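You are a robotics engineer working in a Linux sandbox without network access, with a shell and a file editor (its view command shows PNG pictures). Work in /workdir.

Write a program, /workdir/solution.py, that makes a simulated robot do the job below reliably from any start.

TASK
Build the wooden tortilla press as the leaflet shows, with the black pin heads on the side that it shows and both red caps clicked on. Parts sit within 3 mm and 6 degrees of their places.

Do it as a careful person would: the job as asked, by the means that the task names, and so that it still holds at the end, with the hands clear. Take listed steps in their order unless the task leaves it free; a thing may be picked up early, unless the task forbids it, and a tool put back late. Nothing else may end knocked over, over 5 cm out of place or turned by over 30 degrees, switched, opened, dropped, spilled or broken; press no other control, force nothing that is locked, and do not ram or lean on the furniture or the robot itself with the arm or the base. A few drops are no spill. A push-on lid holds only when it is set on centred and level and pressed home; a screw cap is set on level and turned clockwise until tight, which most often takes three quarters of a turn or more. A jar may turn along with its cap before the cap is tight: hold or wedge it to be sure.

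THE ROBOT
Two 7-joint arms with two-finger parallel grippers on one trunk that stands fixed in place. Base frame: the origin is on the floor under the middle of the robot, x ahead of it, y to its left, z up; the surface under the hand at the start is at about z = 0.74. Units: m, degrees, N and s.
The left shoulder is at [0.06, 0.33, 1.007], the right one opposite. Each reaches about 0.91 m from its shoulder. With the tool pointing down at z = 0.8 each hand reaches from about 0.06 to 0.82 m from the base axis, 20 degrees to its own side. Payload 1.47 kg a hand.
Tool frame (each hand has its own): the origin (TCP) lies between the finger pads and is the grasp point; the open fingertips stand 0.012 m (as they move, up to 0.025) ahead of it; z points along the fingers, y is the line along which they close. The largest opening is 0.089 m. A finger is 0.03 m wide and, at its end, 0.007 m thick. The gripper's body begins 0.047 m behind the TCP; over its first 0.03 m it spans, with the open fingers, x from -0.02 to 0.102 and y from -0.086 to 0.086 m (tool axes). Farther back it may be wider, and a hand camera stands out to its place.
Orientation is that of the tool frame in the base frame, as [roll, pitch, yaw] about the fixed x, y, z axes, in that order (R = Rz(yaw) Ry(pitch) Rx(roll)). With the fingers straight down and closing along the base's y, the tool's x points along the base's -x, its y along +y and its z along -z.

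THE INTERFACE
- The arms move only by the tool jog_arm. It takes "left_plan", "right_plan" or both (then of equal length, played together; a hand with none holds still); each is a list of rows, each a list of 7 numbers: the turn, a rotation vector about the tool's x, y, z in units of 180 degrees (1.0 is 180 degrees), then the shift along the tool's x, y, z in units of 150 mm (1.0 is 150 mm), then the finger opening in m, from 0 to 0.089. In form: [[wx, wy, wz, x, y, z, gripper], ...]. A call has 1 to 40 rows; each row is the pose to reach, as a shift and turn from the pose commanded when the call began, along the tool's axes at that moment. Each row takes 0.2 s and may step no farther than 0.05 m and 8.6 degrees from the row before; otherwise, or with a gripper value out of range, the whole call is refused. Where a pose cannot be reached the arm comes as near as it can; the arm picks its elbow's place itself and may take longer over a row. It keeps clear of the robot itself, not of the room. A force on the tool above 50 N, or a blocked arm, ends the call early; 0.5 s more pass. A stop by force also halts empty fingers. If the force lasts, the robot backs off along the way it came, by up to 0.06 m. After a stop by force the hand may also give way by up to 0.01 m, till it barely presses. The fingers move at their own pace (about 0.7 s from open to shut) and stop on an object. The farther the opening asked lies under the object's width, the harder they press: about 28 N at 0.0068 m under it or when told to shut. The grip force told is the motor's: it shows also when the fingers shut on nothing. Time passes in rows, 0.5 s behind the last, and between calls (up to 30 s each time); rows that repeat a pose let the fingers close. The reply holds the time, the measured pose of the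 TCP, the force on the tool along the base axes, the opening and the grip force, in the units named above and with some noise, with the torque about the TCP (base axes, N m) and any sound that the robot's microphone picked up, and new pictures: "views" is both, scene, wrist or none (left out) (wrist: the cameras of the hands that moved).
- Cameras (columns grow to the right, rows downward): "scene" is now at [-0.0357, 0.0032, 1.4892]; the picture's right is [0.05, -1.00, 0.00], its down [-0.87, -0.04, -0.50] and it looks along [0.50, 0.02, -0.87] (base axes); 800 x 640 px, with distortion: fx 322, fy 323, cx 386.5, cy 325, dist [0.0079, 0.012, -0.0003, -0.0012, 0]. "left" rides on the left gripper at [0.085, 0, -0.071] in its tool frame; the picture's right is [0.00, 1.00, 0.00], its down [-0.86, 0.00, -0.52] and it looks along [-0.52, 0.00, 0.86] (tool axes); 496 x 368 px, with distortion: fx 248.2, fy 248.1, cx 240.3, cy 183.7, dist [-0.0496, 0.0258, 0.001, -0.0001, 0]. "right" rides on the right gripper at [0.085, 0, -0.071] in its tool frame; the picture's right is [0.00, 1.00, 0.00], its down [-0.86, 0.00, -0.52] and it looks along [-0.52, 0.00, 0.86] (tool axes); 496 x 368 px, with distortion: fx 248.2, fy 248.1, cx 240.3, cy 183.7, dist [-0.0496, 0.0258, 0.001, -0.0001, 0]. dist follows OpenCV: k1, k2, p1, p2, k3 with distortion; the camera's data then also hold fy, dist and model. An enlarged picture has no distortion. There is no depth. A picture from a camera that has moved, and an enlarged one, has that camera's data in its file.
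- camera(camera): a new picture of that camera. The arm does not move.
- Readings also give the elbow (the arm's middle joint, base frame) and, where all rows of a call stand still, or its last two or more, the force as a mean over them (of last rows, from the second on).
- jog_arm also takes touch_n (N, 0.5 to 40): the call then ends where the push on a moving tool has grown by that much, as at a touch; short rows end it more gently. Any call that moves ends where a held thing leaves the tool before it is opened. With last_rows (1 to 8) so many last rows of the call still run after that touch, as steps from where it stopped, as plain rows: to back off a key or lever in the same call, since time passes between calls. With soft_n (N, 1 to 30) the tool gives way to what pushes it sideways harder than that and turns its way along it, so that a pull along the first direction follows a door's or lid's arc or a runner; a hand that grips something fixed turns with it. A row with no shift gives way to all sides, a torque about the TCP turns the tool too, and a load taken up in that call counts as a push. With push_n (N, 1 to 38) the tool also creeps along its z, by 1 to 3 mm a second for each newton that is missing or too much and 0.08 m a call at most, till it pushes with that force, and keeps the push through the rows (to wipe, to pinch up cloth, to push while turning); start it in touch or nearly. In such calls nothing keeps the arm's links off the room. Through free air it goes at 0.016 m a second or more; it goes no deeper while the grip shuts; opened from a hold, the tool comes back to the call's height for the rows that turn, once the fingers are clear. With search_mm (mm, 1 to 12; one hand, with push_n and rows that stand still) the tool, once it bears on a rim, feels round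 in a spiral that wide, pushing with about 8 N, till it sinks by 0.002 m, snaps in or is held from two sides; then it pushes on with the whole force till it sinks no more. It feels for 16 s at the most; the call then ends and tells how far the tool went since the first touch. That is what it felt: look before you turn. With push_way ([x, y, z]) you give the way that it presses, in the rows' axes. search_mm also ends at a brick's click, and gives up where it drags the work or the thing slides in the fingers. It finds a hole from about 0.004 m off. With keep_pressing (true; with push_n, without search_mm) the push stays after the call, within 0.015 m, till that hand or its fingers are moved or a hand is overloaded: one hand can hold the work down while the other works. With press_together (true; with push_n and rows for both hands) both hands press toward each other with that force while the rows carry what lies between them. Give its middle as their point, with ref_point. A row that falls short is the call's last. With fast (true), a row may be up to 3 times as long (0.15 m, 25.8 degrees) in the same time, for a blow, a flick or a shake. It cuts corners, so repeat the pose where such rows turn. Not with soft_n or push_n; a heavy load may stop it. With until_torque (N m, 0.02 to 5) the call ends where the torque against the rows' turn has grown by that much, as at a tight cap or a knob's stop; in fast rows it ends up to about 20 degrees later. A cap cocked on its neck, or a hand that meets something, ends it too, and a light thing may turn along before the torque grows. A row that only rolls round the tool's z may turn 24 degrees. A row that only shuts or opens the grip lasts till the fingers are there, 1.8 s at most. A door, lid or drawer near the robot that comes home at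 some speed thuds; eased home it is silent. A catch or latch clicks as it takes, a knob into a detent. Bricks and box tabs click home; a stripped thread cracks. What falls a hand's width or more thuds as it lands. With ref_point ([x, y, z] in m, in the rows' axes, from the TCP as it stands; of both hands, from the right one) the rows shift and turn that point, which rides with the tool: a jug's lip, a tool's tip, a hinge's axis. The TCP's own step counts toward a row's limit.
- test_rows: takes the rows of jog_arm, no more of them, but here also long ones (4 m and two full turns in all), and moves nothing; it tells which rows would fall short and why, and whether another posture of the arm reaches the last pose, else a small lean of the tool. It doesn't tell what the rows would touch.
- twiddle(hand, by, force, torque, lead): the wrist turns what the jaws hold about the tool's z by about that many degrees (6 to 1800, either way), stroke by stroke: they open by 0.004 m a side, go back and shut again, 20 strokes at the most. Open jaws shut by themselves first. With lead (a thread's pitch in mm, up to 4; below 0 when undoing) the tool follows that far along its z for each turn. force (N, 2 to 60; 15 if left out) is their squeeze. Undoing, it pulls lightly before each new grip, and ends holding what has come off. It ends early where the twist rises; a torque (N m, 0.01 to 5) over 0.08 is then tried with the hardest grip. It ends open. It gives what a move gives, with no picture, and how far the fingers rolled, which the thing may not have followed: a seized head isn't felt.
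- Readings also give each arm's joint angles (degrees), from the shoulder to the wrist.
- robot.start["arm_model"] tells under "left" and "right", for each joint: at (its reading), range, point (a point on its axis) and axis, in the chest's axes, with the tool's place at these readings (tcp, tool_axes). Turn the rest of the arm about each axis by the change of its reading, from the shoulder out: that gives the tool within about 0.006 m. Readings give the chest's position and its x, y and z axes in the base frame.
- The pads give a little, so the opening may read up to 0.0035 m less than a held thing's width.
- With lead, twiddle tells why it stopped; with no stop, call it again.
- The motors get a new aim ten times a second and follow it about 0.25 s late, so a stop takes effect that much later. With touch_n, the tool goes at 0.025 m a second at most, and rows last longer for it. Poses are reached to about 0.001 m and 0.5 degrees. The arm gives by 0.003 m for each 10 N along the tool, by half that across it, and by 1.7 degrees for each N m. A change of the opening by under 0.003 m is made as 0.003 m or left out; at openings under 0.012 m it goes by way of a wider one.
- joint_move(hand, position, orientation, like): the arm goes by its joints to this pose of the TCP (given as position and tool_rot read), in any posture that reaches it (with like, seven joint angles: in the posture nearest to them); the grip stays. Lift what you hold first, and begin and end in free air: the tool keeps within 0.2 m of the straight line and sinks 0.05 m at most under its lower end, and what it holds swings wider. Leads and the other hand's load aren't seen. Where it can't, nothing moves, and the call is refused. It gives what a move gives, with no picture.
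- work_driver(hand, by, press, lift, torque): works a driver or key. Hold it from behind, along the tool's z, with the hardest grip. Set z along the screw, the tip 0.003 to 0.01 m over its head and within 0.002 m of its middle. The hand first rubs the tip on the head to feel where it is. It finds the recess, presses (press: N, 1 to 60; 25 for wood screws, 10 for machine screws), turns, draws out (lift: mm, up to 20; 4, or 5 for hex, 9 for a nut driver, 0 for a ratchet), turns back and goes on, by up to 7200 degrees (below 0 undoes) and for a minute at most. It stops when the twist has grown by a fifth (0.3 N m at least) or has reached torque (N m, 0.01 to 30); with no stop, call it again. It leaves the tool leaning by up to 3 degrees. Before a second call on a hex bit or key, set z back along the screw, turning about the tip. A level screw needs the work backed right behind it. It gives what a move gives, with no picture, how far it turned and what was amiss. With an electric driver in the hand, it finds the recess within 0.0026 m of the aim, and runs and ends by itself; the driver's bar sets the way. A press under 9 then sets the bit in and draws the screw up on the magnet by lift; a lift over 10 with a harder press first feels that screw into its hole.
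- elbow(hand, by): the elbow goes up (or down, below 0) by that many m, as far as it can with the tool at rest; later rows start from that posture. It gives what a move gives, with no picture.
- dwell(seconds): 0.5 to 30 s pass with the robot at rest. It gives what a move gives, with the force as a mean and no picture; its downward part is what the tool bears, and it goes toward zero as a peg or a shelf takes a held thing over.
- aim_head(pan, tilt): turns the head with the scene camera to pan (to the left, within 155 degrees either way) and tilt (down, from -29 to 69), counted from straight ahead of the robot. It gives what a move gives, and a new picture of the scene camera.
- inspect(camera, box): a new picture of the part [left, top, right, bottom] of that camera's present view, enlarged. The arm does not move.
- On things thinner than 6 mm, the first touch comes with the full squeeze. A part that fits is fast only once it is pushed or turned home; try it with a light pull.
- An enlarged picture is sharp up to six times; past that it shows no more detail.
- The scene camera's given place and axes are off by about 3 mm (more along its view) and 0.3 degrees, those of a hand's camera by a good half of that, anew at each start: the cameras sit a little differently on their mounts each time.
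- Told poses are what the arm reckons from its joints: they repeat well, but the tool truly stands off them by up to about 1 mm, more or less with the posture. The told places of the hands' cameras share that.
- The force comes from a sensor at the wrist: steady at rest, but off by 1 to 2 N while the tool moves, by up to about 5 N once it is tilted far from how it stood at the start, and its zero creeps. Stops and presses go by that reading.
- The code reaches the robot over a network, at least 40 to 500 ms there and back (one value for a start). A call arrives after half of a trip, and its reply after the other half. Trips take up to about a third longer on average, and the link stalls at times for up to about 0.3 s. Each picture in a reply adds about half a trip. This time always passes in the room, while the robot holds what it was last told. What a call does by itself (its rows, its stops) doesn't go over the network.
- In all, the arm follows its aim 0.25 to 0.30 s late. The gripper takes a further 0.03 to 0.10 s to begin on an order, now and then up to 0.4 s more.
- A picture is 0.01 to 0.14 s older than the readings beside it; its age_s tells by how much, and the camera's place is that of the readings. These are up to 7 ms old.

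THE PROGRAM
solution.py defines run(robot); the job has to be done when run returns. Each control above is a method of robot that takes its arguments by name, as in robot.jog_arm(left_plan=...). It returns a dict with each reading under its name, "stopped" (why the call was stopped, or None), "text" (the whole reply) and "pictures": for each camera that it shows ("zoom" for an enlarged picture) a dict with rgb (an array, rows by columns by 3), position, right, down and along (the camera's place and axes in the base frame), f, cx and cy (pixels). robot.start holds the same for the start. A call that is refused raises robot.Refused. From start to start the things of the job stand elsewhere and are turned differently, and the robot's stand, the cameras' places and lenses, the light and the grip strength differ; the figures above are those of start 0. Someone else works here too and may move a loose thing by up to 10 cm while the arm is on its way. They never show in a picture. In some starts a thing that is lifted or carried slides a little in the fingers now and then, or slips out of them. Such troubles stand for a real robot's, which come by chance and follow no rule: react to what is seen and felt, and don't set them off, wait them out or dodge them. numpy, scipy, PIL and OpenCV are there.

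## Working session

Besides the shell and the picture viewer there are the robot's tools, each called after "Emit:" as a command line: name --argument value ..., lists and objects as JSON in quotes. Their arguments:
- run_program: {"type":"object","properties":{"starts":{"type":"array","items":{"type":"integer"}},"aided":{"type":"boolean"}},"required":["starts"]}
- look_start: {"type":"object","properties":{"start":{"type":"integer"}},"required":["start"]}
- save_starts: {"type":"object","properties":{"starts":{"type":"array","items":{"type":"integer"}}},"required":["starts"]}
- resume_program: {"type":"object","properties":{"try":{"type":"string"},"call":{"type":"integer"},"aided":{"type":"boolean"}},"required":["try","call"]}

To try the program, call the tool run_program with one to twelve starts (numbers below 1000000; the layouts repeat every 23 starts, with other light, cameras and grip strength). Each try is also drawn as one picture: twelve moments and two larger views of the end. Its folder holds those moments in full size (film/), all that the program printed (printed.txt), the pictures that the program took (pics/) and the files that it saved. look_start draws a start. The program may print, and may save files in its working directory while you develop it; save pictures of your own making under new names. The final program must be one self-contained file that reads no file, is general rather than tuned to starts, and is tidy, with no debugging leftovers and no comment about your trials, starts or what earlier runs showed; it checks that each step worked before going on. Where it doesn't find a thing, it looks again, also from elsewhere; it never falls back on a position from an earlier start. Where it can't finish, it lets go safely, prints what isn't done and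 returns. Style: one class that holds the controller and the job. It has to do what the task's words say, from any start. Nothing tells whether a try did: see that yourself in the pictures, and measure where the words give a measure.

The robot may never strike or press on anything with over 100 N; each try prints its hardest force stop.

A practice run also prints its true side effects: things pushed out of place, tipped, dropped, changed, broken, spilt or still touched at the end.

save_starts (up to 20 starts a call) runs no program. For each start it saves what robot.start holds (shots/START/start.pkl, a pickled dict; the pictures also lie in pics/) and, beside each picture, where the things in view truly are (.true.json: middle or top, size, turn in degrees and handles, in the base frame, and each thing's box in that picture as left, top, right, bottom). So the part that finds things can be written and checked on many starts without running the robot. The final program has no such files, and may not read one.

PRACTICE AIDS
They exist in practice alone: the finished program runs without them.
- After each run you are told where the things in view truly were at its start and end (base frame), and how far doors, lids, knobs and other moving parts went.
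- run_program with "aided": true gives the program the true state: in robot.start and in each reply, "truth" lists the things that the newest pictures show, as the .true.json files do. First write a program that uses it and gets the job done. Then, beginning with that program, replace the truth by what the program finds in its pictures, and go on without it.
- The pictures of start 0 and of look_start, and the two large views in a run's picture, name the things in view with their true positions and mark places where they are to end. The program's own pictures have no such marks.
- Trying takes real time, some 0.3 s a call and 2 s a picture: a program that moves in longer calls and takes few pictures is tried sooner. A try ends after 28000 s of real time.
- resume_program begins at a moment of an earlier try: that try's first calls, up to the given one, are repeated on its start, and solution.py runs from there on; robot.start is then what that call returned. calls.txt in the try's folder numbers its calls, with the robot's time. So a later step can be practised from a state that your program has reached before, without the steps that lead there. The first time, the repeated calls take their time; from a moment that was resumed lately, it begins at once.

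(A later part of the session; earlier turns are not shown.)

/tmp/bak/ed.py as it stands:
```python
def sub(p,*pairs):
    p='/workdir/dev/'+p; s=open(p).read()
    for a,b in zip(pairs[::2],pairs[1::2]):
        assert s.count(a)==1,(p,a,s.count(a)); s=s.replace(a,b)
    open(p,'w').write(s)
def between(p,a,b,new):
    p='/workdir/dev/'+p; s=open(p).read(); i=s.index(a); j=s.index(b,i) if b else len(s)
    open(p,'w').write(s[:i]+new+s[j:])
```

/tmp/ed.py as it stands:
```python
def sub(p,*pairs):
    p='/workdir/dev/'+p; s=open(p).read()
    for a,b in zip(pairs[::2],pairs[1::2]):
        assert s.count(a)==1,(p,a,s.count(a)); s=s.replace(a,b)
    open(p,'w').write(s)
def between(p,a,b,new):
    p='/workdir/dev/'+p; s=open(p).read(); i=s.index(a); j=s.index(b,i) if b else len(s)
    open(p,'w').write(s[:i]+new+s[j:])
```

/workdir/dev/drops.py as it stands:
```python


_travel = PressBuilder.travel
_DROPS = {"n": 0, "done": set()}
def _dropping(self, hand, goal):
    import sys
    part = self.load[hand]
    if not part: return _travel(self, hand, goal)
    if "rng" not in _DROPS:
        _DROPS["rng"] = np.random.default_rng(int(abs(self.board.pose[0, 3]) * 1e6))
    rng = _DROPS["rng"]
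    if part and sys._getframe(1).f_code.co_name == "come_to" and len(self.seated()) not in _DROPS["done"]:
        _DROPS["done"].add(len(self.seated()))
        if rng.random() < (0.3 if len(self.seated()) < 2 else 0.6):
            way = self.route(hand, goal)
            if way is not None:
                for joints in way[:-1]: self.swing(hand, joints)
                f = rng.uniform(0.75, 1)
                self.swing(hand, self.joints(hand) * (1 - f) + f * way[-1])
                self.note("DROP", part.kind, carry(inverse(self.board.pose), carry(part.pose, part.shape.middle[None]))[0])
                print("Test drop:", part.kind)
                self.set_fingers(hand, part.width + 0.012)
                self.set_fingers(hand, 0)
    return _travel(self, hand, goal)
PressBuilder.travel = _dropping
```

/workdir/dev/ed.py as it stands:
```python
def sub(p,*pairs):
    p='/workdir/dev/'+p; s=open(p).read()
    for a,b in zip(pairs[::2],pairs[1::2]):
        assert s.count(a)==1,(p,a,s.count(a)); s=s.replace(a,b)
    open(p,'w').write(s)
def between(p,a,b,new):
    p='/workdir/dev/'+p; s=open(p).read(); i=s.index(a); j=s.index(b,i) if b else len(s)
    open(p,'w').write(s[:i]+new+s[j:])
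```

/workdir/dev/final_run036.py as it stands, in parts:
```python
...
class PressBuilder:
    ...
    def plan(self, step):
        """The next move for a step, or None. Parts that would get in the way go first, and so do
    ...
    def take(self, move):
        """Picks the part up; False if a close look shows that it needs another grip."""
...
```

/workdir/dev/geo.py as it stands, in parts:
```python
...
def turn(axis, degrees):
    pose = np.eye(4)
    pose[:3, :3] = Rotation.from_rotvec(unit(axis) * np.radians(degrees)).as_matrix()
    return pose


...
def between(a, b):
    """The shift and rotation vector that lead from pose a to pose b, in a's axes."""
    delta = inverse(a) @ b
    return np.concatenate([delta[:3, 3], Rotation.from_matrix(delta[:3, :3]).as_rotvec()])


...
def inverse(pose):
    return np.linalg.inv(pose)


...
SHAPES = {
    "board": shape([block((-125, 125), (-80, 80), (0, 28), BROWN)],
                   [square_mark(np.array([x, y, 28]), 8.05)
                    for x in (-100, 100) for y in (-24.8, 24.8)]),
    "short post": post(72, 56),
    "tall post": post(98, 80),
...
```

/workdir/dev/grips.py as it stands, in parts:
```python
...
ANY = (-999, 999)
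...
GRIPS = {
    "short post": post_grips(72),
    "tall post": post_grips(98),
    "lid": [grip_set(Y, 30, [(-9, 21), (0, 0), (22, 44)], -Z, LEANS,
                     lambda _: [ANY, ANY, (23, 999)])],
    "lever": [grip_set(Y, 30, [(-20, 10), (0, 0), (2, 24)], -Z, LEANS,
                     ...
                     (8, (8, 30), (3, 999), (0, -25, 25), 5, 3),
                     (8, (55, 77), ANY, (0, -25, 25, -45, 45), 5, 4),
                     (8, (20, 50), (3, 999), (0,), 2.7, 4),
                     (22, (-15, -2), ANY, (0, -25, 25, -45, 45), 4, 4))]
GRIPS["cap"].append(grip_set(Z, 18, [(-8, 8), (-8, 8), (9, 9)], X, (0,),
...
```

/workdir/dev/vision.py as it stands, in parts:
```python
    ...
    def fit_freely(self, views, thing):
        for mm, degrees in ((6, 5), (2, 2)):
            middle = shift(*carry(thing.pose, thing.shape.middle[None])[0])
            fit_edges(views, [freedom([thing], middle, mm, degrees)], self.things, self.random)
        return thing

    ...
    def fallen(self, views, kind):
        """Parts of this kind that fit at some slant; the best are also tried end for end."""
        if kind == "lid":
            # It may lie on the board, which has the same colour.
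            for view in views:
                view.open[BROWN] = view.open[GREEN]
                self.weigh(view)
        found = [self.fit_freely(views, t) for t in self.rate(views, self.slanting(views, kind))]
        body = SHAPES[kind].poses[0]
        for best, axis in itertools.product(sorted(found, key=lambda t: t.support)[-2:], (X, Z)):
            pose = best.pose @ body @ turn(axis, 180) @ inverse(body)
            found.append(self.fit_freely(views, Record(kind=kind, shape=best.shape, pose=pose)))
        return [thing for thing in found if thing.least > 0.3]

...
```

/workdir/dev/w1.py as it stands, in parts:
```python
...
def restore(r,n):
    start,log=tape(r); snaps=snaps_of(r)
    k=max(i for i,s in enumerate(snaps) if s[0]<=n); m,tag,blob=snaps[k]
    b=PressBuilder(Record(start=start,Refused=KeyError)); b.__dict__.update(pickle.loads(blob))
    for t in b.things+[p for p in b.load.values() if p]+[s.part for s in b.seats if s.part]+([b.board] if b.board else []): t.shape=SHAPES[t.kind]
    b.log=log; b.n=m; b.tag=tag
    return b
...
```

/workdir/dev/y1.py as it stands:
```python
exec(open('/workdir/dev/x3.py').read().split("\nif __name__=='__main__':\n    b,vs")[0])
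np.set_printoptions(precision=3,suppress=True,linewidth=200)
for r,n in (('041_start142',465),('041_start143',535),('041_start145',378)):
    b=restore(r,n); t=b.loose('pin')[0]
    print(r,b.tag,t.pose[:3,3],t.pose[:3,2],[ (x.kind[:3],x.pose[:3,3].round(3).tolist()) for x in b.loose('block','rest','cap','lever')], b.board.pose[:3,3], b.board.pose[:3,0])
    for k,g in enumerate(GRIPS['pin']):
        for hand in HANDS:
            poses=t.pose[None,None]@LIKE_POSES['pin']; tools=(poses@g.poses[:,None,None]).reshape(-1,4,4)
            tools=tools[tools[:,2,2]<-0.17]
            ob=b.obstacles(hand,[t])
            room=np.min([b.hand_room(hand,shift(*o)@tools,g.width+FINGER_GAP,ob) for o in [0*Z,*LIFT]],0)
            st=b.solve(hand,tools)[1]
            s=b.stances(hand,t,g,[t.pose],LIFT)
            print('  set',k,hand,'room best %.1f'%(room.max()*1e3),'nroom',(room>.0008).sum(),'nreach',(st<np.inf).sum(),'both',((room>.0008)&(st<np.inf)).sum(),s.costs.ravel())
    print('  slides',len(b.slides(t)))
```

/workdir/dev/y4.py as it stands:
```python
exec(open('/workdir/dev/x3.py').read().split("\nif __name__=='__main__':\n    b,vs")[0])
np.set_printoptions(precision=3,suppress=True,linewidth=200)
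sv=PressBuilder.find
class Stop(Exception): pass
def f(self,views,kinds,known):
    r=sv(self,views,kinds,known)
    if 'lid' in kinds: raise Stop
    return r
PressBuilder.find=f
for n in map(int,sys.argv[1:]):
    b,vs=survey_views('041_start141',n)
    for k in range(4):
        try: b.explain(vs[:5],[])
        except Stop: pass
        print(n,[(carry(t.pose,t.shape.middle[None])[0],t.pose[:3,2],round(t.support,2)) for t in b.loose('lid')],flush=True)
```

```bash
cd /workdir/dev; export OMP_NUM_THREADS=1 OPENBLAS_NUM_THREADS=1; cat > /tmp/e.py <<'E'
from ed import *
between('vision.py','''        body = SHAPES[kind].poses[0]
''','''        return [thing for thing in found if thing.least''','''        body, flips = SHAPES[kind].poses[0], (turn(X, 180), turn(Z, 180), np.eye(4))
        for best, flip in itertools.product(sorted(found, key=lambda t: t.support)[-2:], flips):
            pose = best.pose @ body @ flip @ inverse(body)
            found.append(self.fit_freely(views, Record(kind=kind, shape=best.shape, pose=pose)))
''')
sub('vision.py','the best are also tried end for end.','the best are fitted again, also end for end.')
E
PYTHONPATH=. python /tmp/e.py; (python y4.py 254 266 298 > /tmp/a.txt 2>&1 & python y4.py 328 343 > /tmp/b.txt 2>&1; wait); cat /tmp/a.txt /tmp/b.txt; awk 'length>100' geo.py grips.py sight.py motion.py vision.py plan.py job.py | grep -v 'self.note'; sed -n 228,240p ../runs/041_start141/calls.txt | cut -c1-150; ./mkres 041_start141 254 pass
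```

```text
254 [(array([ 0.577, -0.035,  0.795]), array([-0.256,  0.093,  0.962]), np.float64(0.6))]
254 [(array([ 0.579, -0.037,  0.799]), array([-0.162,  0.051,  0.986]), np.float64(0.75))]
254 [(array([ 0.579, -0.037,  0.799]), array([-0.162,  0.051,  0.986]), np.float64(0.75))]
254 []
266 [(array([ 0.571, -0.034,  0.798]), array([-0.166,  0.05 ,  0.985]), np.float64(0.63))]
266 []
266 []
266 []
298 [(array([ 0.579, -0.037,  0.799]), array([-0.162,  0.051,  0.986]), np.float64(0.73))]
298 []
298 [(array([ 0.579, -0.037,  0.799]), array([-0.162,  0.051,  0.986]), np.float64(0.73))]
298 []
328 [(array([ 0.579, -0.037,  0.799]), array([-0.161,  0.053,  0.985]), np.float64(0.76))]
328 [(array([ 0.583, -0.038,  0.802]), array([-0.062,  0.019,  0.998]), np.float64(0.59))]
328 [(array([ 0.579, -0.037,  0.799]), array([-0.162,  0.053,  0.985]), np.float64(0.76))]
328 [(array([ 0.579, -0.037,  0.799]), array([-0.161,  0.053,  0.985]), np.float64(0.76))]
343 [(array([ 0.579, -0.037,  0.799]), array([-0.162,  0.051,  0.986]), np.float64(0.74))]
343 [(array([ 0.579, -0.037,  0.799]), array([-0.162,  0.051,  0.986]), np.float64(0.74))]
343 [(array([ 0.579, -0.037,  0.799]), array([-0.162,  0.051,  0.986]), np.float64(0.74))]
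343 []
        """Parts of this kind that fit at some slant; the best are fitted again, also end for end."""
228 500.7 s jog_arm
229 502.2 s jog_arm
230 502.3 s inspect
231 503.9 s jog_arm
232 505.8 s joint_move
233 509.3 s joint_move
234 510.6 s jog_arm
235 512.0 s jog_arm
236 513.5 s jog_arm
237 515.1 s jog_arm
238 518.0 s joint_move
239 519.1 s aim_head
240 519.3 s inspect
built
```

```bash
cd /workdir/dev; export OMP_NUM_THREADS=1 OPENBLAS_NUM_THREADS=1; cat > /tmp/e.py <<'E'
from ed import *
between('vision.py','''        body, flips = SHAPES''','''        return [thing for thing in found if thing.least''','''        body = SHAPES[kind].poses[0]
        for best, axis in itertools.product(sorted(found, key=lambda t: t.support)[-2:], (X, Z)):
            pose = best.pose @ body @ turn(axis, 180) @ inverse(body)
            found.append(self.fit_freely(views, Record(kind=kind, shape=best.shape, pose=pose)))
''')
sub('vision.py','the best are fitted again, also end for end.','the best are also tried end for end.',
'for mm, degrees in ((6, 5), (2, 2)):','for mm, degrees in [(14, 6)] * (thing.kind == "lid") + [(6, 5), (2, 2)]:')
E
PYTHONPATH=. python /tmp/e.py; (python y4.py 254 266 298 > /tmp/a.txt 2>&1 & python y4.py 328 343 > /tmp/b.txt 2>&1; wait); cat /tmp/a.txt /tmp/b.txt;  ./mkres 041_start141 254 pass
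```

```text
254 [(array([ 0.579, -0.037,  0.799]), array([-0.162,  0.051,  0.985]), np.float64(0.75))]
254 [(array([ 0.577, -0.035,  0.795]), array([-0.256,  0.093,  0.962]), np.float64(0.6))]
254 []
254 [(array([ 0.579, -0.037,  0.799]), array([-0.162,  0.051,  0.986]), np.float64(0.75))]
266 [(array([ 0.579, -0.037,  0.799]), array([-0.163,  0.051,  0.985]), np.float64(0.73))]
266 [(array([ 0.571, -0.034,  0.798]), array([-0.166,  0.05 ,  0.985]), np.float64(0.63))]
266 [(array([ 0.579, -0.037,  0.799]), array([-0.163,  0.051,  0.985]), np.float64(0.73))]
266 [(array([ 0.579, -0.037,  0.799]), array([-0.163,  0.051,  0.985]), np.float64(0.73))]
298 [(array([ 0.579, -0.037,  0.799]), array([-0.162,  0.051,  0.986]), np.float64(0.73))]
298 [(array([ 0.579, -0.037,  0.799]), array([-0.162,  0.051,  0.986]), np.float64(0.73))]
298 [(array([ 0.579, -0.037,  0.799]), array([-0.162,  0.051,  0.986]), np.float64(0.73))]
298 [(array([ 0.576, -0.037,  0.776]), array([ 0.296, -0.01 , -0.955]), np.float64(0.5))]
328 [(array([ 0.579, -0.037,  0.799]), array([-0.161,  0.053,  0.985]), np.float64(0.76))]
328 [(array([ 0.579, -0.037,  0.799]), array([-0.162,  0.053,  0.985]), np.float64(0.76))]
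328 [(array([ 0.578, -0.031,  0.787]), array([ 0.163, -0.054, -0.985]), np.float64(0.52))]
328 [(array([ 0.57 , -0.034,  0.798]), array([-0.163,  0.054,  0.985]), np.float64(0.6))]
343 [(array([ 0.579, -0.037,  0.799]), array([-0.162,  0.051,  0.986]), np.float64(0.74))]
343 [(array([ 0.607, -0.046,  0.805]), array([-0.162,  0.045,  0.986]), np.float64(0.51))]
343 [(array([ 0.579, -0.037,  0.799]), array([-0.162,  0.051,  0.986]), np.float64(0.74))]
343 [(array([ 0.579, -0.037,  0.799]), array([-0.162,  0.051,  0.986]), np.float64(0.74))]
built
```

Emit:
resume_program --try "041_start141" --call 235

```text
start 141: the program ran to its end; ended at 979 s after 277 calls; force stops 0; side effects: none; picture: runs/042_start141/film.png
truly, at the start (base frame, m): press board middle [0.57, -0.052, 0.754], turned -106.0 degrees; short hinge post middle [0.617, -0.515, 0.776], turned 32.0 degrees; short hinge post middle [0.464, -0.315, 0.776], turned 83.0 degrees; tall lever post middle [0.726, -0.338, 0.789], turned 133.0 degrees; tall lever post middle [0.748, -0.005, 0.789], turned 174.0 degrees; painted press lid middle [0.486, 0.179, 0.762], turned 79.0 degrees; press lever middle [0.612, 0.345, 0.752], turned -84.0 degrees; steel pin middle [0.563, -0.342, 0.756], turned 170.0 degrees; steel pin middle [0.622, -0.352, 0.756], turned 170.0 degrees; red end cap middle [0.39, -0.084, 0.749], turned 158.0 degrees; red end cap middle [0.41, -0.225, 0.749], turned -18.0 degrees; pin rest middle [0.594, -0.343, 0.748], turned -100.0 degrees; parts block middle [0.58, -0.22, 0.753], turned -90.0 degrees
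truly, at the end (base frame, m): press board middle [0.573, -0.053, 0.754], turned -106.0 degrees; short hinge post middle [0.662, -0.104, 0.78], turned 74.0 degrees; short hinge post middle [0.676, -0.057, 0.78], turned -106.0 degrees; tall lever post middle [0.484, -0.001, 0.793], turned -106.0 degrees; tall lever post middle [0.47, -0.049, 0.793], turned -106.0 degrees; painted press lid middle [0.59, -0.057, 0.79], turned -106.0 degrees; press lever middle [0.587, -0.057, 0.824], turned -106.0 degrees; steel pin middle [0.667, -0.083, 0.799], turned 164.0 degrees; steel pin middle [0.476, -0.028, 0.823], turned 163.0 degrees; red end cap middle [0.489, 0.017, 0.823], turned 163.0 degrees; red end cap middle [0.68, -0.038, 0.799], turned 164.0 degrees
The press is built.
```

```bash
cd /workdir/dev; ./lg 042_start141 0 75 170; grep -n "" ../runs/041_start145/printed.txt | head -20; grep -n "DROP\|setback" ../runs/041_start145/log.txt ../runs/041_start143/log.txt | cut -c1-140; ./mkres 041_start145 378 pass
```

```text
9 review tall post 266 0.69 0.71
9 review tall post 133 0.67 0.67
15 review tall post 264 0.69 0.62
15 review tall post 206 0.65 0.28
15 survey 5 30s [[-3.5 2.1 -1.8 | 0 0 -0.2] [-0.1 -0.1 0.6 | 0 0 0] [-0.5 1.3 -1.1 | 0 0 0]]
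15 move lid right 0.8 True [ 0.103 -0.034 -0.994 0.568 -0.032 0.827] [-0.163 0.05 -0.985 0.575 -0.054 0.819]
18 part lid [0.69] 0.6 167 [-1.8 0.2 2.7 | 0.6 2.1 1.0]
20 part lid [0.72] 0.56 146 [0.2 -0.4 0.4 | 0 2.1 -0.2]
23 grip lid 0.82 0.8 110
23 taken lid 0.03 None
26 load lid [0.5 0.51 0.45] [2.5 -0.1 -0.4 | -0.2 1.9 0]
27 press 0.81 [0 0.3 -0.8 | 0 0 -0.2] [boa:26:0.91 tal:90:0.79 tal:91:0.79]
30 load lid [0.6 0.52 0.46] [2.6 0 0.3 | -0.3 1.8 0]
31 press 0.84 [0.2 0.1 0.1 | 0 0 0] [boa:8:0.94 sho:6:0.52 sho:6:0.74 tal:68:0.82 tal:69:0.89]
33 fed lid 0 -0.6 [-0.8 0.1 -3.2] None
34 press 0.78 [0 -0.2 0.1 | 0 0 0] [boa:6:0.98 tal:50:0.77 tal:48:0.76]
39 press 0.83 [-0.3 0.3 -0.2 | 0 0 0.1] [boa:33:0.89 sho:59:0.84 sho:87:0.7 tal:105:0.79 tal:106:0.84 lid:173:0.88]
39 seated lid 0.88 173 [0.4 -1.0 -1.1 | 0.1 0.5 0.1]
40 move pin right 1.5 True [-0.014 0.265 -0.964 0.554 -0.396 0.774] [ 0.011 0.269 -0.963 0.651 -0.135 0.817]
43 part pin [0.8] 0.8 172 [0.9 0.4 0.5 | -1.4 0.1 0]
45 part pin [0.78] 0.76 172 [0.2 -0.1 0.4 | -0.1 0 0]
48 grip pin 0.74 0.71 170
48 taken pin 0.022 None
51 load pin [0.35 0.29 0.22] [-0.3 0.1 -0.2 | 0.4 -0.2 0]
52 press 0.83 [0.2 -0.1 0.1 | 0 0 0.2] [boa:27:0.86 sho:46:0.83 lid:37:0.82]
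55 load pin [0.35 0.27 0.21] [0.3 0.3 -0.4 | 0.6 0.2 0]
56 press 0.77 [-0.2 0.1 0.2 | 0 0 -0.2] [boa:14:0.89 sho:31:0.72 lid:28:0.77]
59 fed pin 0 -0.8 [-0.6 -0.1 -3.1] None
63 press 0.77 [0.1 0 -0.2 | 0 0 0.3] [boa:30:0.85 sho:32:0.83 lid:36:0.79 pin:84:0.71]
63 seated pin 0.71 84 [-0.4 0.4 -0.4 | -0.3 0.5 0]
64 move cap left 5.0 True [-0.219 -0.257 -0.941 0.419 -0.214 0.773] [-0.171 -0.927 -0.333 0.68 -0.015 0.815]
68 part cap [0.8 0.49] 0.76 146 [-0.4 0 -0.8 | 0 0.1 0]
70 part cap [0.82 0.59] 0.78 129 [-0.1 -0.5 -0.1 | 0 0 0]
73 grip cap 0.81 0.76 116
73 taken cap 0.022 None
1:Test drop: short post
2:Setback: the short post slipped out of the fingers.
3:Test drop: tall post
4:Setback: the tall post slipped out of the fingers.
5:Test drop: tall post
6:Setback: the tall post slipped out of the fingers.
7:Test drop: pin
8:Setback: the pin slipped out of the fingers.
9:Setback: no hand gets at the pin.
10:Setback: no hand gets at the pin.
11:Setback: no hand gets at the pin.
12:Setback: no hand gets at the pin.
13:Not done: pin of step 7, cap of step 8
../runs/041_start145/log.txt:8:29 DROP short post [ 0.145 -0.077  0.113]
../runs/041_start145/log.txt:9:31 setback the short post slipped out of the fingers
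../runs/041_start145/log.txt:47:111 DROP tall post [-0.066 -0.021  0.149]
../runs/041_start145/log.txt:48:113 setback the tall post slipped out of the fingers
../runs/041_start145/log.txt:77:165 DROP tall post [-0.097 -0.028  0.137]
../runs/041_start145/log.txt:78:167 setback the tall post slipped out of the fingers
../runs/041_start145/log.txt:174:360 DROP pin [-0.092 -0.118  0.121]
../runs/041_start145/log.txt:175:362 setback the pin slipped out of the fingers
../runs/041_start145/log.txt:182:378 setback no hand gets at the pin
../runs/041_start145/log.txt:189:392 setback no hand gets at the pin
../runs/041_start145/log.txt:196:406 setback no hand gets at the pin
../runs/041_start145/log.txt:203:420 setback no hand gets at the pin
../runs/041_start143/log.txt:39:102 DROP tall post [-0.088 -0.016  0.136]
../runs/041_start143/log.txt:40:104 setback the tall post slipped out of the fingers
../runs/041_start143/log.txt:57:131 setback the cap slipped out of the fingers
../runs/041_start143/log.txt:74:159 setback the tall post slipped out of the fingers
../runs/041_start143/log.txt:224:449 setback the lever slipped out of the fingers
../runs/041_start143/log.txt:253:517 DROP pin [-0.1   -0.111  0.125]
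../runs/041_start143/log.txt:254:519 setback the pin slipped out of the fingers
../runs/041_start143/log.txt:261:535 setback no hand gets at the pin
../runs/041_start143/log.txt:268:549 setback no hand gets at the pin
../runs/041_start143/log.txt:275:563 setback no hand gets at the pin
../runs/041_start143/log.txt:282:577 setback no hand gets at the pin
built
```

Emit:
resume_program --try "041_start145" --call 362

```text
start 145: the program ran to its end; ended at 964 s after 60 calls; force stops 0; side effects: none; picture: runs/043_start145/film.png
truly, at the start (base frame, m): press board middle [0.416, 0.094, 0.754], turned -82.0 degrees; short hinge post middle [0.31, -0.198, 0.776], turned 69.0 degrees; short hinge post middle [0.619, -0.272, 0.776], turned -60.0 degrees; tall lever post middle [0.515, -0.304, 0.789], turned -3.0 degrees; tall lever post middle [0.443, -0.121, 0.789], turned -92.0 degrees; painted press lid middle [0.509, 0.373, 0.762], turned -121.0 degrees; press lever middle [0.301, 0.485, 0.752], turned 8.0 degrees; steel pin middle [0.47, -0.202, 0.756], turned 177.0 degrees; steel pin middle [0.53, -0.205, 0.756], turned 177.0 degrees; red end cap middle [0.659, -0.026, 0.749], turned 90.0 degrees; red end cap middle [0.321, -0.336, 0.749], turned 75.0 degrees; pin rest middle [0.5, -0.199, 0.748], turned -93.0 degrees; parts block middle [0.43, -0.07, 0.753], turned -90.0 degrees; leaflet middle [0.789, 0.014, 0.873], turned -90.0 degrees
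truly, at the end (base frame, m): press board middle [0.416, 0.093, 0.754], turned -82.0 degrees; short hinge post middle [0.519, 0.083, 0.78], turned 98.0 degrees; short hinge post middle [0.512, 0.131, 0.78], turned -83.0 degrees; tall lever post middle [0.314, 0.104, 0.793], turned -82.0 degrees; tall lever post middle [0.321, 0.055, 0.793], turned -82.0 degrees; painted press lid middle [0.435, 0.095, 0.79], turned -82.0 degrees; press lever middle [0.431, 0.095, 0.824], turned -82.0 degrees; steel pin middle [0.343, -0.031, 0.772], turned -147.0 degrees; steel pin middle [0.516, 0.104, 0.799], turned -173.0 degrees; red end cap middle [0.659, -0.026, 0.749], turned 90.0 degrees; red end cap middle [0.51, 0.15, 0.799], turned 7.0 degrees
Setback: no hand gets at the pin.
Setback: no hand gets at the pin.
Setback: no hand gets at the pin.
Setback: no hand gets at the pin.
Not done: pin of step 7, cap of step 8
```

```bash
cd /workdir/dev; export OMP_NUM_THREADS=1 OPENBLAS_NUM_THREADS=1; sed -i "s/^for r,n in .*/for r,n in (('041_start143',535),('041_start145',378),('043_start145',16),('043_start145',30)):/" y1.py; python y1.py; python - <<'E'
exec(open('/workdir/dev/rp.py').read())
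np.set_printoptions(precision=1,suppress=True,linewidth=200)
for g in GRIPS['pin']: print(g.poses[::2,:3,3].ravel()*1e3,g.costs[::2])
E
```

```text
041_start143 plan [0.82  0.117 0.758] [ 0.051 -0.888  0.457] [('blo', [0.669, 0.22, 0.74]), ('res', [0.678, 0.37, 0.74]), ('cap', [0.739, 0.455, 0.74])] [0.689 0.025 0.74 ] [-0.99   0.143 -0.   ]
  set 0 left room best -5.6 nroom 0 nreach 25 both 0 [inf inf inf inf inf inf]
  set 0 right room best -5.6 nroom 0 nreach 0 both 0 [inf inf inf inf inf inf]
  set 1 left room best -3.4 nroom 0 nreach 18 both 0 [inf inf inf inf]
  set 1 right room best -3.4 nroom 0 nreach 0 both 0 [inf inf inf inf]
  set 2 left room best -1.7 nroom 0 nreach 4 both 0 [inf inf]
  set 2 right room best -1.7 nroom 0 nreach 0 both 0 [inf inf]
  set 3 left room best 3.2 nroom 9 nreach 32 both 0 [inf inf inf inf inf inf]
  set 3 right room best 3.2 nroom 9 nreach 0 both 0 [inf inf inf inf inf inf]
  set 4 left room best 11.1 nroom 61 nreach 40 both 0 [inf inf inf inf inf inf inf inf inf inf]
  set 4 right room best 11.1 nroom 61 nreach 4 both 0 [inf inf inf inf inf inf inf inf inf inf]
  set 5 left room best 2.4 nroom 8 nreach 6 both 0 [inf inf]
  set 5 right room best 2.4 nroom 8 nreach 1 both 0 [inf inf]
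  set 6 left room best 10.2 nroom 27 nreach 47 both 3 [  inf   inf   inf   inf 1.116   inf   inf   inf   inf   inf]
  set 6 right room best 10.2 nroom 27 nreach 0 both 0 [inf inf inf inf inf inf inf inf inf inf]
  slides 11
041_start145 plan [ 0.341 -0.062  0.771] [-0.008  1.    -0.014] [('blo', [0.428, -0.07, 0.741]), ('res', [0.497, -0.198, 0.74]), ('cap', [0.657, -0.025, 0.741])] [0.415 0.094 0.74 ] [0.991 0.136 0.005]
  set 0 left room best -6.3 nroom 0 nreach 101 both 0 [inf inf inf inf inf inf]
  set 0 right room best -6.3 nroom 0 nreach 82 both 0 [inf inf inf inf inf inf]
  set 1 left room best -3.3 nroom 0 nreach 73 both 0 [inf inf inf inf]
  set 1 right room best -3.3 nroom 0 nreach 64 both 0 [inf inf inf inf]
  set 2 left room best -1.3 nroom 0 nreach 39 both 0 [inf inf]
  set 2 right room best -1.3 nroom 0 nreach 34 both 0 [inf inf]
  set 3 left room best -1.2 nroom 0 nreach 98 both 0 [inf inf inf inf inf inf]
  set 3 right room best -1.2 nroom 0 nreach 98 both 0 [inf inf inf inf inf inf]
  set 4 left room best -8.5 nroom 0 nreach 159 both 0 [inf inf inf inf inf inf inf inf inf inf]
  set 4 right room best -8.5 nroom 0 nreach 159 both 0 [inf inf inf inf inf inf inf inf inf inf]
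  set 5 left room best 1.1 nroom 2 nreach 38 both 2 [1.342 1.342]
  set 5 right room best 1.1 nroom 2 nreach 38 both 2 [1.407 1.406]
  set 6 left room best 0.1 nroom 0 nreach 151 both 0 [inf inf inf inf inf inf inf inf inf inf]
  set 6 right room best 0.1 nroom 0 nreach 157 both 0 [inf inf inf inf inf inf inf inf inf inf]
  slides 0
043_start145 shoot [ 0.341 -0.062  0.771] [ 0.004  1.    -0.015] [('blo', [0.428, -0.07, 0.74]), ('res', [0.498, -0.199, 0.74]), ('cap', [0.659, -0.025, 0.74])] [0.415 0.094 0.74 ] [0.99  0.139 0.005]
  set 0 left room best -6.3 nroom 0 nreach 101 both 0 [inf inf inf inf inf inf]
  set 0 right room best -6.3 nroom 0 nreach 82 both 0 [inf inf inf inf inf inf]
  set 1 left room best -4.3 nroom 0 nreach 73 both 0 [inf inf inf inf]
  set 1 right room best -3.4 nroom 0 nreach 64 both 0 [inf inf inf inf]
  set 2 left room best -1.3 nroom 0 nreach 39 both 0 [inf inf]
  set 2 right room best -1.3 nroom 0 nreach 34 both 0 [inf inf]
  set 3 left room best -1.3 nroom 0 nreach 96 both 0 [inf inf inf inf inf inf]
  set 3 right room best -1.3 nroom 0 nreach 98 both 0 [inf inf inf inf inf inf]
  set 4 left room best -9.1 nroom 0 nreach 159 both 0 [inf inf inf inf inf inf inf inf inf inf]
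  set 4 right room best -9.1 nroom 0 nreach 157 both 0 [inf inf inf inf inf inf inf inf inf inf]
  set 5 left room best 1.2 nroom 2 nreach 38 both 2 [1.333 1.333]
  set 5 right room best 1.2 nroom 2 nreach 38 both 2 [1.386 1.385]
  set 6 left room best -0.2 nroom 0 nreach 149 both 0 [inf inf inf inf inf inf inf inf inf inf]
  set 6 right room best 0.2 nroom 0 nreach 159 both 0 [inf inf inf inf inf inf inf inf inf inf]
  slides 0
043_start145 shoot [ 0.341 -0.062  0.77 ] [-0.001  1.    -0.015] [('blo', [0.428, -0.07, 0.74]), ('res', [0.498, -0.198, 0.74]), ('cap', [0.659, -0.025, 0.74])] [0.415 0.094 0.74 ] [0.99  0.14  0.005]
  set 0 left room best -7.0 nroom 0 nreach 101 both 0 [inf inf inf inf inf inf]
  set 0 right room best -7.0 nroom 0 nreach 82 both 0 [inf inf inf inf inf inf]
  set 1 left room best -4.1 nroom 0 nreach 73 both 0 [inf inf inf inf]
  set 1 right room best -4.1 nroom 0 nreach 64 both 0 [inf inf inf inf]
  set 2 left room best -2.1 nroom 0 nreach 39 both 0 [inf inf]
  set 2 right room best -2.1 nroom 0 nreach 34 both 0 [inf inf]
  set 3 left room best -1.9 nroom 0 nreach 96 both 0 [inf inf inf inf inf inf]
  set 3 right room best -1.9 nroom 0 nreach 98 both 0 [inf inf inf inf inf inf]
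  set 4 left room best -8.8 nroom 0 nreach 159 both 0 [inf inf inf inf inf inf inf inf inf inf]
  set 4 right room best -8.8 nroom 0 nreach 157 both 0 [inf inf inf inf inf inf inf inf inf inf]
  set 5 left room best 0.3 nroom 0 nreach 38 both 0 [inf inf]
  set 5 right room best 0.3 nroom 0 nreach 38 both 0 [inf inf]
  set 6 left room best -1.0 nroom 0 nreach 151 both 0 [inf inf inf inf inf inf inf inf inf inf]
  set 6 right room best -0.7 nroom 0 nreach 159 both 0 [inf inf inf inf inf inf inf inf inf inf]
  slides 0
[-12.    0.  -18.5 -17.7   0.  -23.6 -16.3   0.  -28.3] [0.6 0.6 1.3]
[-17.    0.  -18.5 -20.6   0.  -24.4] [1.1 2. ]
[-20.    0.  -18.5] [2.1]
[-20.    0.   19.  -24.    0.   23.2 -24.4   0.   28.2] [3.  4.5 4.7]
[-20.    0.   66.  -24.    0.   70.2 -24.    0.   61.8 -23.3   0.   65.3 -23.3   0.   66.7] [4.  5.5 5.5 5.6 5.6]
[-23.   0.  35.] [5.1]
[-21.    0.   -8.5 -25.    0.   -6.9 -25.    0.  -10.1 -24.7   0.  -13.4 -24.7   0.   -3.6] [4.  5.4 5.4 5.7 5.7]
```

```bash
cd /workdir/dev; export OMP_NUM_THREADS=1 OPENBLAS_NUM_THREADS=1; cat > /tmp/e.py <<'E'
from ed import *
sub('grips.py','''                     (8, (55, 77), ANY''','''                     (8, (32, 54), ANY, (0, -25, 25), 5, 3.5),
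                     (8, (55, 77), ANY''')
E
PYTHONPATH=. python /tmp/e.py; cat > y5.py <<'E'
exec(open('/workdir/dev/x3.py').read().split("\nif __name__=='__main__':\n    b,vs")[0])
np.set_printoptions(precision=3,suppress=True,linewidth=200)
for r,n in (('041_start143',535),('041_start145',378),('043_start145',18),('043_start145',32),('043_start145',46),('042_start141',40)):
    b=restore(r,n); step=next(s for s in b.steps if not all(x.part for x in s)); t0=time.time()
    m=b.plan(step)
    print(r,b.tag,'%.1fs'%(time.time()-t0),m and (m.hand,m.cost,m.width,m.grip[:3,3],(m.take.pose@m.grip)[:3,2],bool(m.seat)))
E
python y5.py; ./mkres 041_start145 378 pass
```

```text
041_start143 plan 1.6s ('left', np.float64(10.543292839451572), 0.022, array([-0.025,  0.   , -0.01 ]), array([ 0.37 ,  0.019, -0.929]), False)
041_start145 plan 3.2s ('right', np.float64(10.192941338010675), 0.008, array([-0.023,  0.   ,  0.035]), array([ 0.001, -0.014, -1.   ]), False)
043_start145 plan 3.6s None
043_start145 plan 4.0s None
043_start145 plan 3.7s None
042_start141 plan 1.3s ('right', np.float64(1.4602842821360678), 0.022, array([-0.018,  0.   , -0.024]), array([-0.014,  0.265, -0.964]), True)
built
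```

```bash
cd /workdir/dev; export OMP_NUM_THREADS=1 OPENBLAS_NUM_THREADS=1; cat > /tmp/e.py <<'E'
from ed import *
sub('grips.py','(8, (32, 54), ANY','(8, (30, 52), ANY','''(8, (20, 50), (3, 999), (0,), 2.7, 4),
''','''(8, (8, 30), (3, 999), (0,), 1.7, 4),
''')
E
PYTHONPATH=. python /tmp/e.py; python y5.py; ./mkres 041_start145 378 pass
```

```text
041_start143 plan 1.3s ('left', np.float64(10.543292839451572), 0.022, array([-0.025,  0.   , -0.01 ]), array([ 0.37 ,  0.019, -0.929]), False)
041_start145 plan 2.6s ('right', np.float64(8.324176873447595), 0.008, array([-0.02 ,  0.   ,  0.041]), array([-0.275, -0.016, -0.961]), False)
043_start145 plan 1.7s ('left', np.float64(8.432333529174048), 0.008, array([-0.02 ,  0.   ,  0.041]), array([-0.275, -0.014, -0.961]), False)
043_start145 plan 1.8s ('left', np.float64(8.459832612189878), 0.008, array([-0.02 ,  0.   ,  0.041]), array([-0.275, -0.014, -0.961]), False)
043_start145 plan 1.8s ('left', np.float64(8.035182457477514), 0.008, array([-0.02 ,  0.   ,  0.041]), array([-0.275, -0.016, -0.961]), False)
042_start141 plan 1.3s ('right', np.float64(1.4602842821360678), 0.022, array([-0.018,  0.   , -0.024]), array([-0.014,  0.265, -0.964]), True)
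built
```

Emit:
resume_program --try "041_start145" --call 362

```text
start 145: the program ran to its end; ended at 1061 s after 129 calls; force stops 0; side effects: none; picture: runs/044_start145/film.png
truly, at the start (base frame, m): press board middle [0.416, 0.094, 0.754], turned -82.0 degrees; short hinge post middle [0.31, -0.198, 0.776], turned 69.0 degrees; short hinge post middle [0.619, -0.272, 0.776], turned -60.0 degrees; tall lever post middle [0.515, -0.304, 0.789], turned -3.0 degrees; tall lever post middle [0.443, -0.121, 0.789], turned -92.0 degrees; painted press lid middle [0.509, 0.373, 0.762], turned -121.0 degrees; press lever middle [0.301, 0.485, 0.752], turned 8.0 degrees; steel pin middle [0.47, -0.202, 0.756], turned 177.0 degrees; steel pin middle [0.53, -0.205, 0.756], turned 177.0 degrees; red end cap middle [0.659, -0.026, 0.749], turned 90.0 degrees; red end cap middle [0.321, -0.336, 0.749], turned 75.0 degrees; pin rest middle [0.5, -0.199, 0.748], turned -93.0 degrees; parts block middle [0.43, -0.07, 0.753], turned -90.0 degrees; leaflet middle [0.789, 0.014, 0.873], turned -90.0 degrees
truly, at the end (base frame, m): press board middle [0.416, 0.093, 0.754], turned -82.0 degrees; short hinge post middle [0.519, 0.083, 0.78], turned 98.0 degrees; short hinge post middle [0.512, 0.131, 0.78], turned -83.0 degrees; tall lever post middle [0.314, 0.104, 0.793], turned -82.0 degrees; tall lever post middle [0.321, 0.055, 0.793], turned -82.0 degrees; painted press lid middle [0.435, 0.095, 0.79], turned -82.0 degrees; press lever middle [0.431, 0.096, 0.824], turned -82.0 degrees; steel pin middle [0.318, 0.077, 0.823], turned 8.0 degrees; steel pin middle [0.516, 0.104, 0.799], turned -173.0 degrees; red end cap middle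 [0.312, 0.123, 0.823], turned -172.0 degrees; red end cap middle [0.51, 0.15, 0.799], turned 7.0 degrees
The press is built.
```

```bash
cd /workdir/dev; ./mk; cat drops.py >> ../solution.py; python3 -m py_compile ../solution.py
```

```text
built
```

Emit:
run_program --starts '[143,144,146,147,150]' --aided true

```text
start 143: the program ran to its end; ended at 1880 s after 796 calls; force stops 0; side effects: none; picture: runs/045_start143/film.png
truly, at the start (base frame, m): press board middle [0.698, 0.026, 0.754], turned 82.0 degrees; short hinge post middle [0.593, 0.309, 0.776], turned 92.0 degrees; short hinge post middle [0.594, 0.476, 0.776], turned 6.0 degrees; tall lever post middle [0.709, 0.154, 0.789], turned 62.0 degrees; tall lever post middle [0.839, 0.207, 0.789], turned 179.0 degrees; painted press lid middle [0.677, -0.169, 0.762], turned 92.0 degrees; press lever middle [0.764, -0.431, 0.752], turned 161.0 degrees; steel pin middle [0.709, 0.376, 0.756], turned 1.0 degrees; steel pin middle [0.649, 0.375, 0.756], turned 1.0 degrees; red end cap middle [0.738, 0.455, 0.749], turned -118.0 degrees; red end cap middle [0.527, 0.057, 0.749], turned 101.0 degrees
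truly, at the end (base frame, m): press board middle [0.701, 0.026, 0.754], turned 83.0 degrees; short hinge post middle [0.605, 0.062, 0.78], turned -97.0 degrees; short hinge post middle [0.599, 0.014, 0.78], turned -97.0 degrees; tall lever post middle [0.803, 0.039, 0.793], turned -97.0 degrees; tall lever post middle [0.797, -0.01, 0.793], turned 83.0 degrees; painted press lid middle [0.685, 0.028, 0.79], turned 83.0 degrees; press lever middle [0.687, 0.028, 0.824], turned 83.0 degrees; steel pin middle [0.603, 0.041, 0.799], turned -7.0 degrees; steel pin middle [0.8, 0.018, 0.823], turned -7.0 degrees; red end cap middle [0.794, -0.029, 0.823], turned -7.0 degrees; red end cap middle [0.597, -0.006, 0.799], turned -7.0 degrees
Setback: the short post slipped out of the fingers.
Setback: the short post slipped out of the fingers.
Test drop: tall post
Setback: the tall post slipped out of the fingers.
Setback: the tall post slipped out of the fingers.
Test drop: lid
Setback: the lid slipped out of the fingers.
Test drop: pin
Setback: the pin slipped out of the fingers.
Test drop: pin
Setback: the pin slipped out of the fingers.
Test drop: cap
Setback: the cap slipped out of the fingers.
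Setback: the cap is not where it was.
The press is built.

start 144: the program ran to its end; ended at 1032 s after 534 calls; force stops 0; side effects: none; picture: runs/045_start144/film.png
truly, at the start (base frame, m): press board middle [0.613, 0.043, 0.754], turned -94.0 degrees; short hinge post middle [0.739, -0.194, 0.776], turned 54.0 degrees; short hinge post middle [0.499, -0.071, 0.757], turned 72.0 degrees; tall lever post middle [0.62, 0.16, 0.789], turned -81.0 degrees; tall lever post middle [0.693, -0.286, 0.789], turned 173.0 degrees; painted press lid middle [0.578, 0.27, 0.762], turned -90.0 degrees; press lever middle [0.558, 0.464, 0.752], turned 122.0 degrees; steel pin middle [0.531, -0.251, 0.756], turned 179.0 degrees; steel pin middle [0.591, -0.252, 0.756], turned 179.0 degrees; red end cap middle [0.468, -0.199, 0.749], turned 96.0 degrees; red end cap middle [0.4, -0.018, 0.749], turned 24.0 degrees; parts block middle [0.58, -0.12, 0.753], turned -90.0 degrees; pin rest middle [0.562, -0.247, 0.748], turned -91.0 degrees
truly, at the end (base frame, m): press board middle [0.613, 0.043, 0.754], turned -94.0 degrees; short hinge post middle [0.711, 0.012, 0.78], turned 86.0 degrees; short hinge post middle [0.715, 0.06, 0.78], turned -94.0 degrees; tall lever post middle [0.515, 0.076, 0.793], turned -94.0 degrees; tall lever post middle [0.512, 0.026, 0.793], turned -94.0 degrees; painted press lid middle [0.632, 0.042, 0.79], turned -94.0 degrees; press lever middle [0.628, 0.044, 0.824], turned -94.0 degrees; steel pin middle [0.514, 0.047, 0.823], turned 176.0 degrees; steel pin middle [0.713, 0.033, 0.799], turned 175.0 degrees; red end cap middle [0.716, 0.08, 0.799], turned -5.0 degrees; red end cap middle [0.517, 0.094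, 0.823], turned -4.0 degrees
Setback: the short post slipped out of the fingers.
Test drop: tall post
Setback: the tall post slipped out of the fingers.
Test drop: lid
Setback: the lid slipped out of the fingers.
Test drop: pin
Setback: the pin slipped out of the fingers.
The press is built.

start 146: the program ran to its end; ended at 698 s after 360 calls; force stops 0; side effects: none; picture: runs/045_start146/film.png
truly, at the start (base frame, m): press board middle [0.553, -0.015, 0.754], turned -90.0 degrees; short hinge post middle [0.348, 0.112, 0.776], turned 70.0 degrees; short hinge post middle [0.355, 0.004, 0.776], turned -132.0 degrees; tall lever post middle [0.441, -0.225, 0.789], turned -90.0 degrees; tall lever post middle [0.608, -0.235, 0.789], turned 15.0 degrees; painted press lid middle [0.647, 0.211, 0.762], turned -87.0 degrees; press lever middle [0.439, 0.428, 0.752], turned -25.0 degrees; steel pin middle [0.622, -0.325, 0.756], turned 178.0 degrees; steel pin middle [0.682, -0.327, 0.756], turned 178.0 degrees; red end cap middle [0.696, -0.211, 0.749], turned -38.0 degrees; red end cap middle [0.38, -0.235, 0.749], turned -28.0 degrees; parts block middle [0.53, -0.17, 0.753], turned -90.0 degrees; pin rest middle [0.652, -0.322, 0.748], turned -92.0 degrees
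truly, at the end (base frame, m): press board middle [0.553, -0.015, 0.754], turned -91.0 degrees; short hinge post middle [0.653, -0.041, 0.78], turned -90.0 degrees; short hinge post middle [0.654, 0.008, 0.78], turned 90.0 degrees; tall lever post middle [0.453, -0.039, 0.793], turned -91.0 degrees; tall lever post middle [0.404, 0.062, 0.749], turned 90.0 degrees; painted press lid middle [0.572, -0.015, 0.79], turned -90.0 degrees; press lever middle [0.569, -0.015, 0.824], turned -91.0 degrees; steel pin middle [0.454, -0.017, 0.823], turned 179.0 degrees; steel pin middle [0.654, -0.019, 0.799], turned 179.0 degrees; red end cap middle [0.455, 0.03, 0.823], turned 179.0 degrees; red end cap middle [0.655, 0.028, 0.799], turned 179.0 degrees
Test drop: tall post
Setback: the tall post slipped out of the fingers.
Test drop: cap
Setback: the cap slipped out of the fingers.
The press is built.

start 147: the program ran to its end; ended at 517 s after 187 calls; force stops 0; side effects: none; picture: runs/045_start147/film.png
truly, at the start (base frame, m): press board middle [0.625, 0.019, 0.754], turned -87.0 degrees; short hinge post middle [0.848, 0.008, 0.776], turned 134.0 degrees; short hinge post middle [0.735, 0.3, 0.776], turned 109.0 degrees; tall lever post middle [0.405, 0.248, 0.789], turned 166.0 degrees; tall lever post middle [0.724, 0.398, 0.789], turned -121.0 degrees; painted press lid middle [0.714, -0.211, 0.762], turned -58.0 degrees; press lever middle [0.735, -0.378, 0.752], turned 87.0 degrees; steel pin middle [0.648, 0.321, 0.756], turned 28.0 degrees; steel pin middle [0.595, 0.293, 0.756], turned 28.0 degrees; red end cap middle [0.789, 0.047, 0.749], turned -18.0 degrees; red end cap middle [0.774, 0.347, 0.749], turned 125.0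 degrees; leaflet middle [0.353, -0.008, 0.873], turned 94.0 degrees; pin rest middle [0.623, 0.303, 0.748], turned 117.0 degrees; parts block middle [0.67, 0.17, 0.753], turned 90.0 degrees
truly, at the end (base frame, m): press board middle [0.625, 0.019, 0.754], turned -87.0 degrees; short hinge post middle [0.525, 0.038, 0.78], turned 93.0 degrees; short hinge post middle [0.527, -0.011, 0.78], turned 93.0 degrees; tall lever post middle [0.724, 0.049, 0.793], turned -87.0 degrees; tall lever post middle [0.685, 0.123, 0.757], turned -79.0 degrees; painted press lid middle [0.714, -0.211, 0.762], turned -58.0 degrees; press lever middle [0.735, -0.378, 0.752], turned 87.0 degrees; steel pin middle [0.648, 0.321, 0.756], turned 28.0 degrees; steel pin middle [0.595, 0.293, 0.756], turned 28.0 degrees; red end cap middle [0.49, 0.307, 0.749], turned 93.0 degrees; red end cap middle [0.774, 0.347, 0.749], turned 125.0 degrees
Test drop: tall post
Setback: the tall post slipped out of the fingers.
Setback: no hand gets at the tall post.
Setback: no hand gets at the tall post.
Setback: no hand gets at the tall post.
Setback: no hand gets at the tall post.
Not done: tall post of step 2, lid of step 3, pin of step 4, cap of step 5, lever of step 6, pin of step 7, cap of step 8

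start 150: the program ran to its end; ended at 1076 s after 545 calls; force stops 0; side effects: none; picture: runs/045_start150/film.png
truly, at the start (base frame, m): press board middle [0.664, -0.007, 0.754], turned -72.0 degrees; short hinge post middle [0.502, -0.237, 0.776], turned -19.0 degrees; short hinge post middle [0.449, -0.205, 0.776], turned -64.0 degrees; tall lever post middle [0.728, -0.263, 0.789], turned -175.0 degrees; tall lever post middle [0.755, -0.318, 0.789], turned 45.0 degrees; painted press lid middle [0.698, 0.239, 0.762], turned -75.0 degrees; press lever middle [0.579, 0.461, 0.752], turned -85.0 degrees; steel pin middle [0.608, -0.278, 0.756], turned 177.0 degrees; steel pin middle [0.668, -0.282, 0.756], turned 177.0 degrees; red end cap middle [0.469, 0.053, 0.749], turned 43.0 degrees; red end cap middle [0.539, -0.314, 0.749], turned 83.0 degrees; parts block middle [0.63, -0.17, 0.753], turned -90.0 degrees; pin rest middle [0.639, -0.276, 0.748], turned -94.0 degrees
truly, at the end (base frame, m): press board middle [0.665, -0.007, 0.754], turned -72.0 degrees; short hinge post middle [0.753, 0.047, 0.78], turned 108.0 degrees; short hinge post middle [0.768, 0.0, 0.78], turned 108.0 degrees; tall lever post middle [0.577, -0.061, 0.793], turned -73.0 degrees; tall lever post middle [0.562, -0.014, 0.793], turned -72.0 degrees; painted press lid middle [0.682, -0.002, 0.79], turned -72.0 degrees; press lever middle [0.68, -0.005, 0.824], turned -73.0 degrees; steel pin middle [0.571, -0.04, 0.823], turned 17.0 degrees; steel pin middle [0.761, 0.021, 0.799], turned -163.0 degrees; red end cap middle [0.747, 0.066, 0.799], turned -163.0 degrees; red end cap middle [0.557, 0.005, 0.823], turned 17.0 degrees
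Test drop: short post
Setback: the short post slipped out of the fingers.
Test drop: tall post
Setback: the tall post slipped out of the fingers.
Test drop: lever
Setback: the lever slipped out of the fingers.
Test drop: pin
Setback: the pin slipped out of the fingers.
Test drop: cap
Setback: the cap slipped out of the fingers.
The press is built.
```

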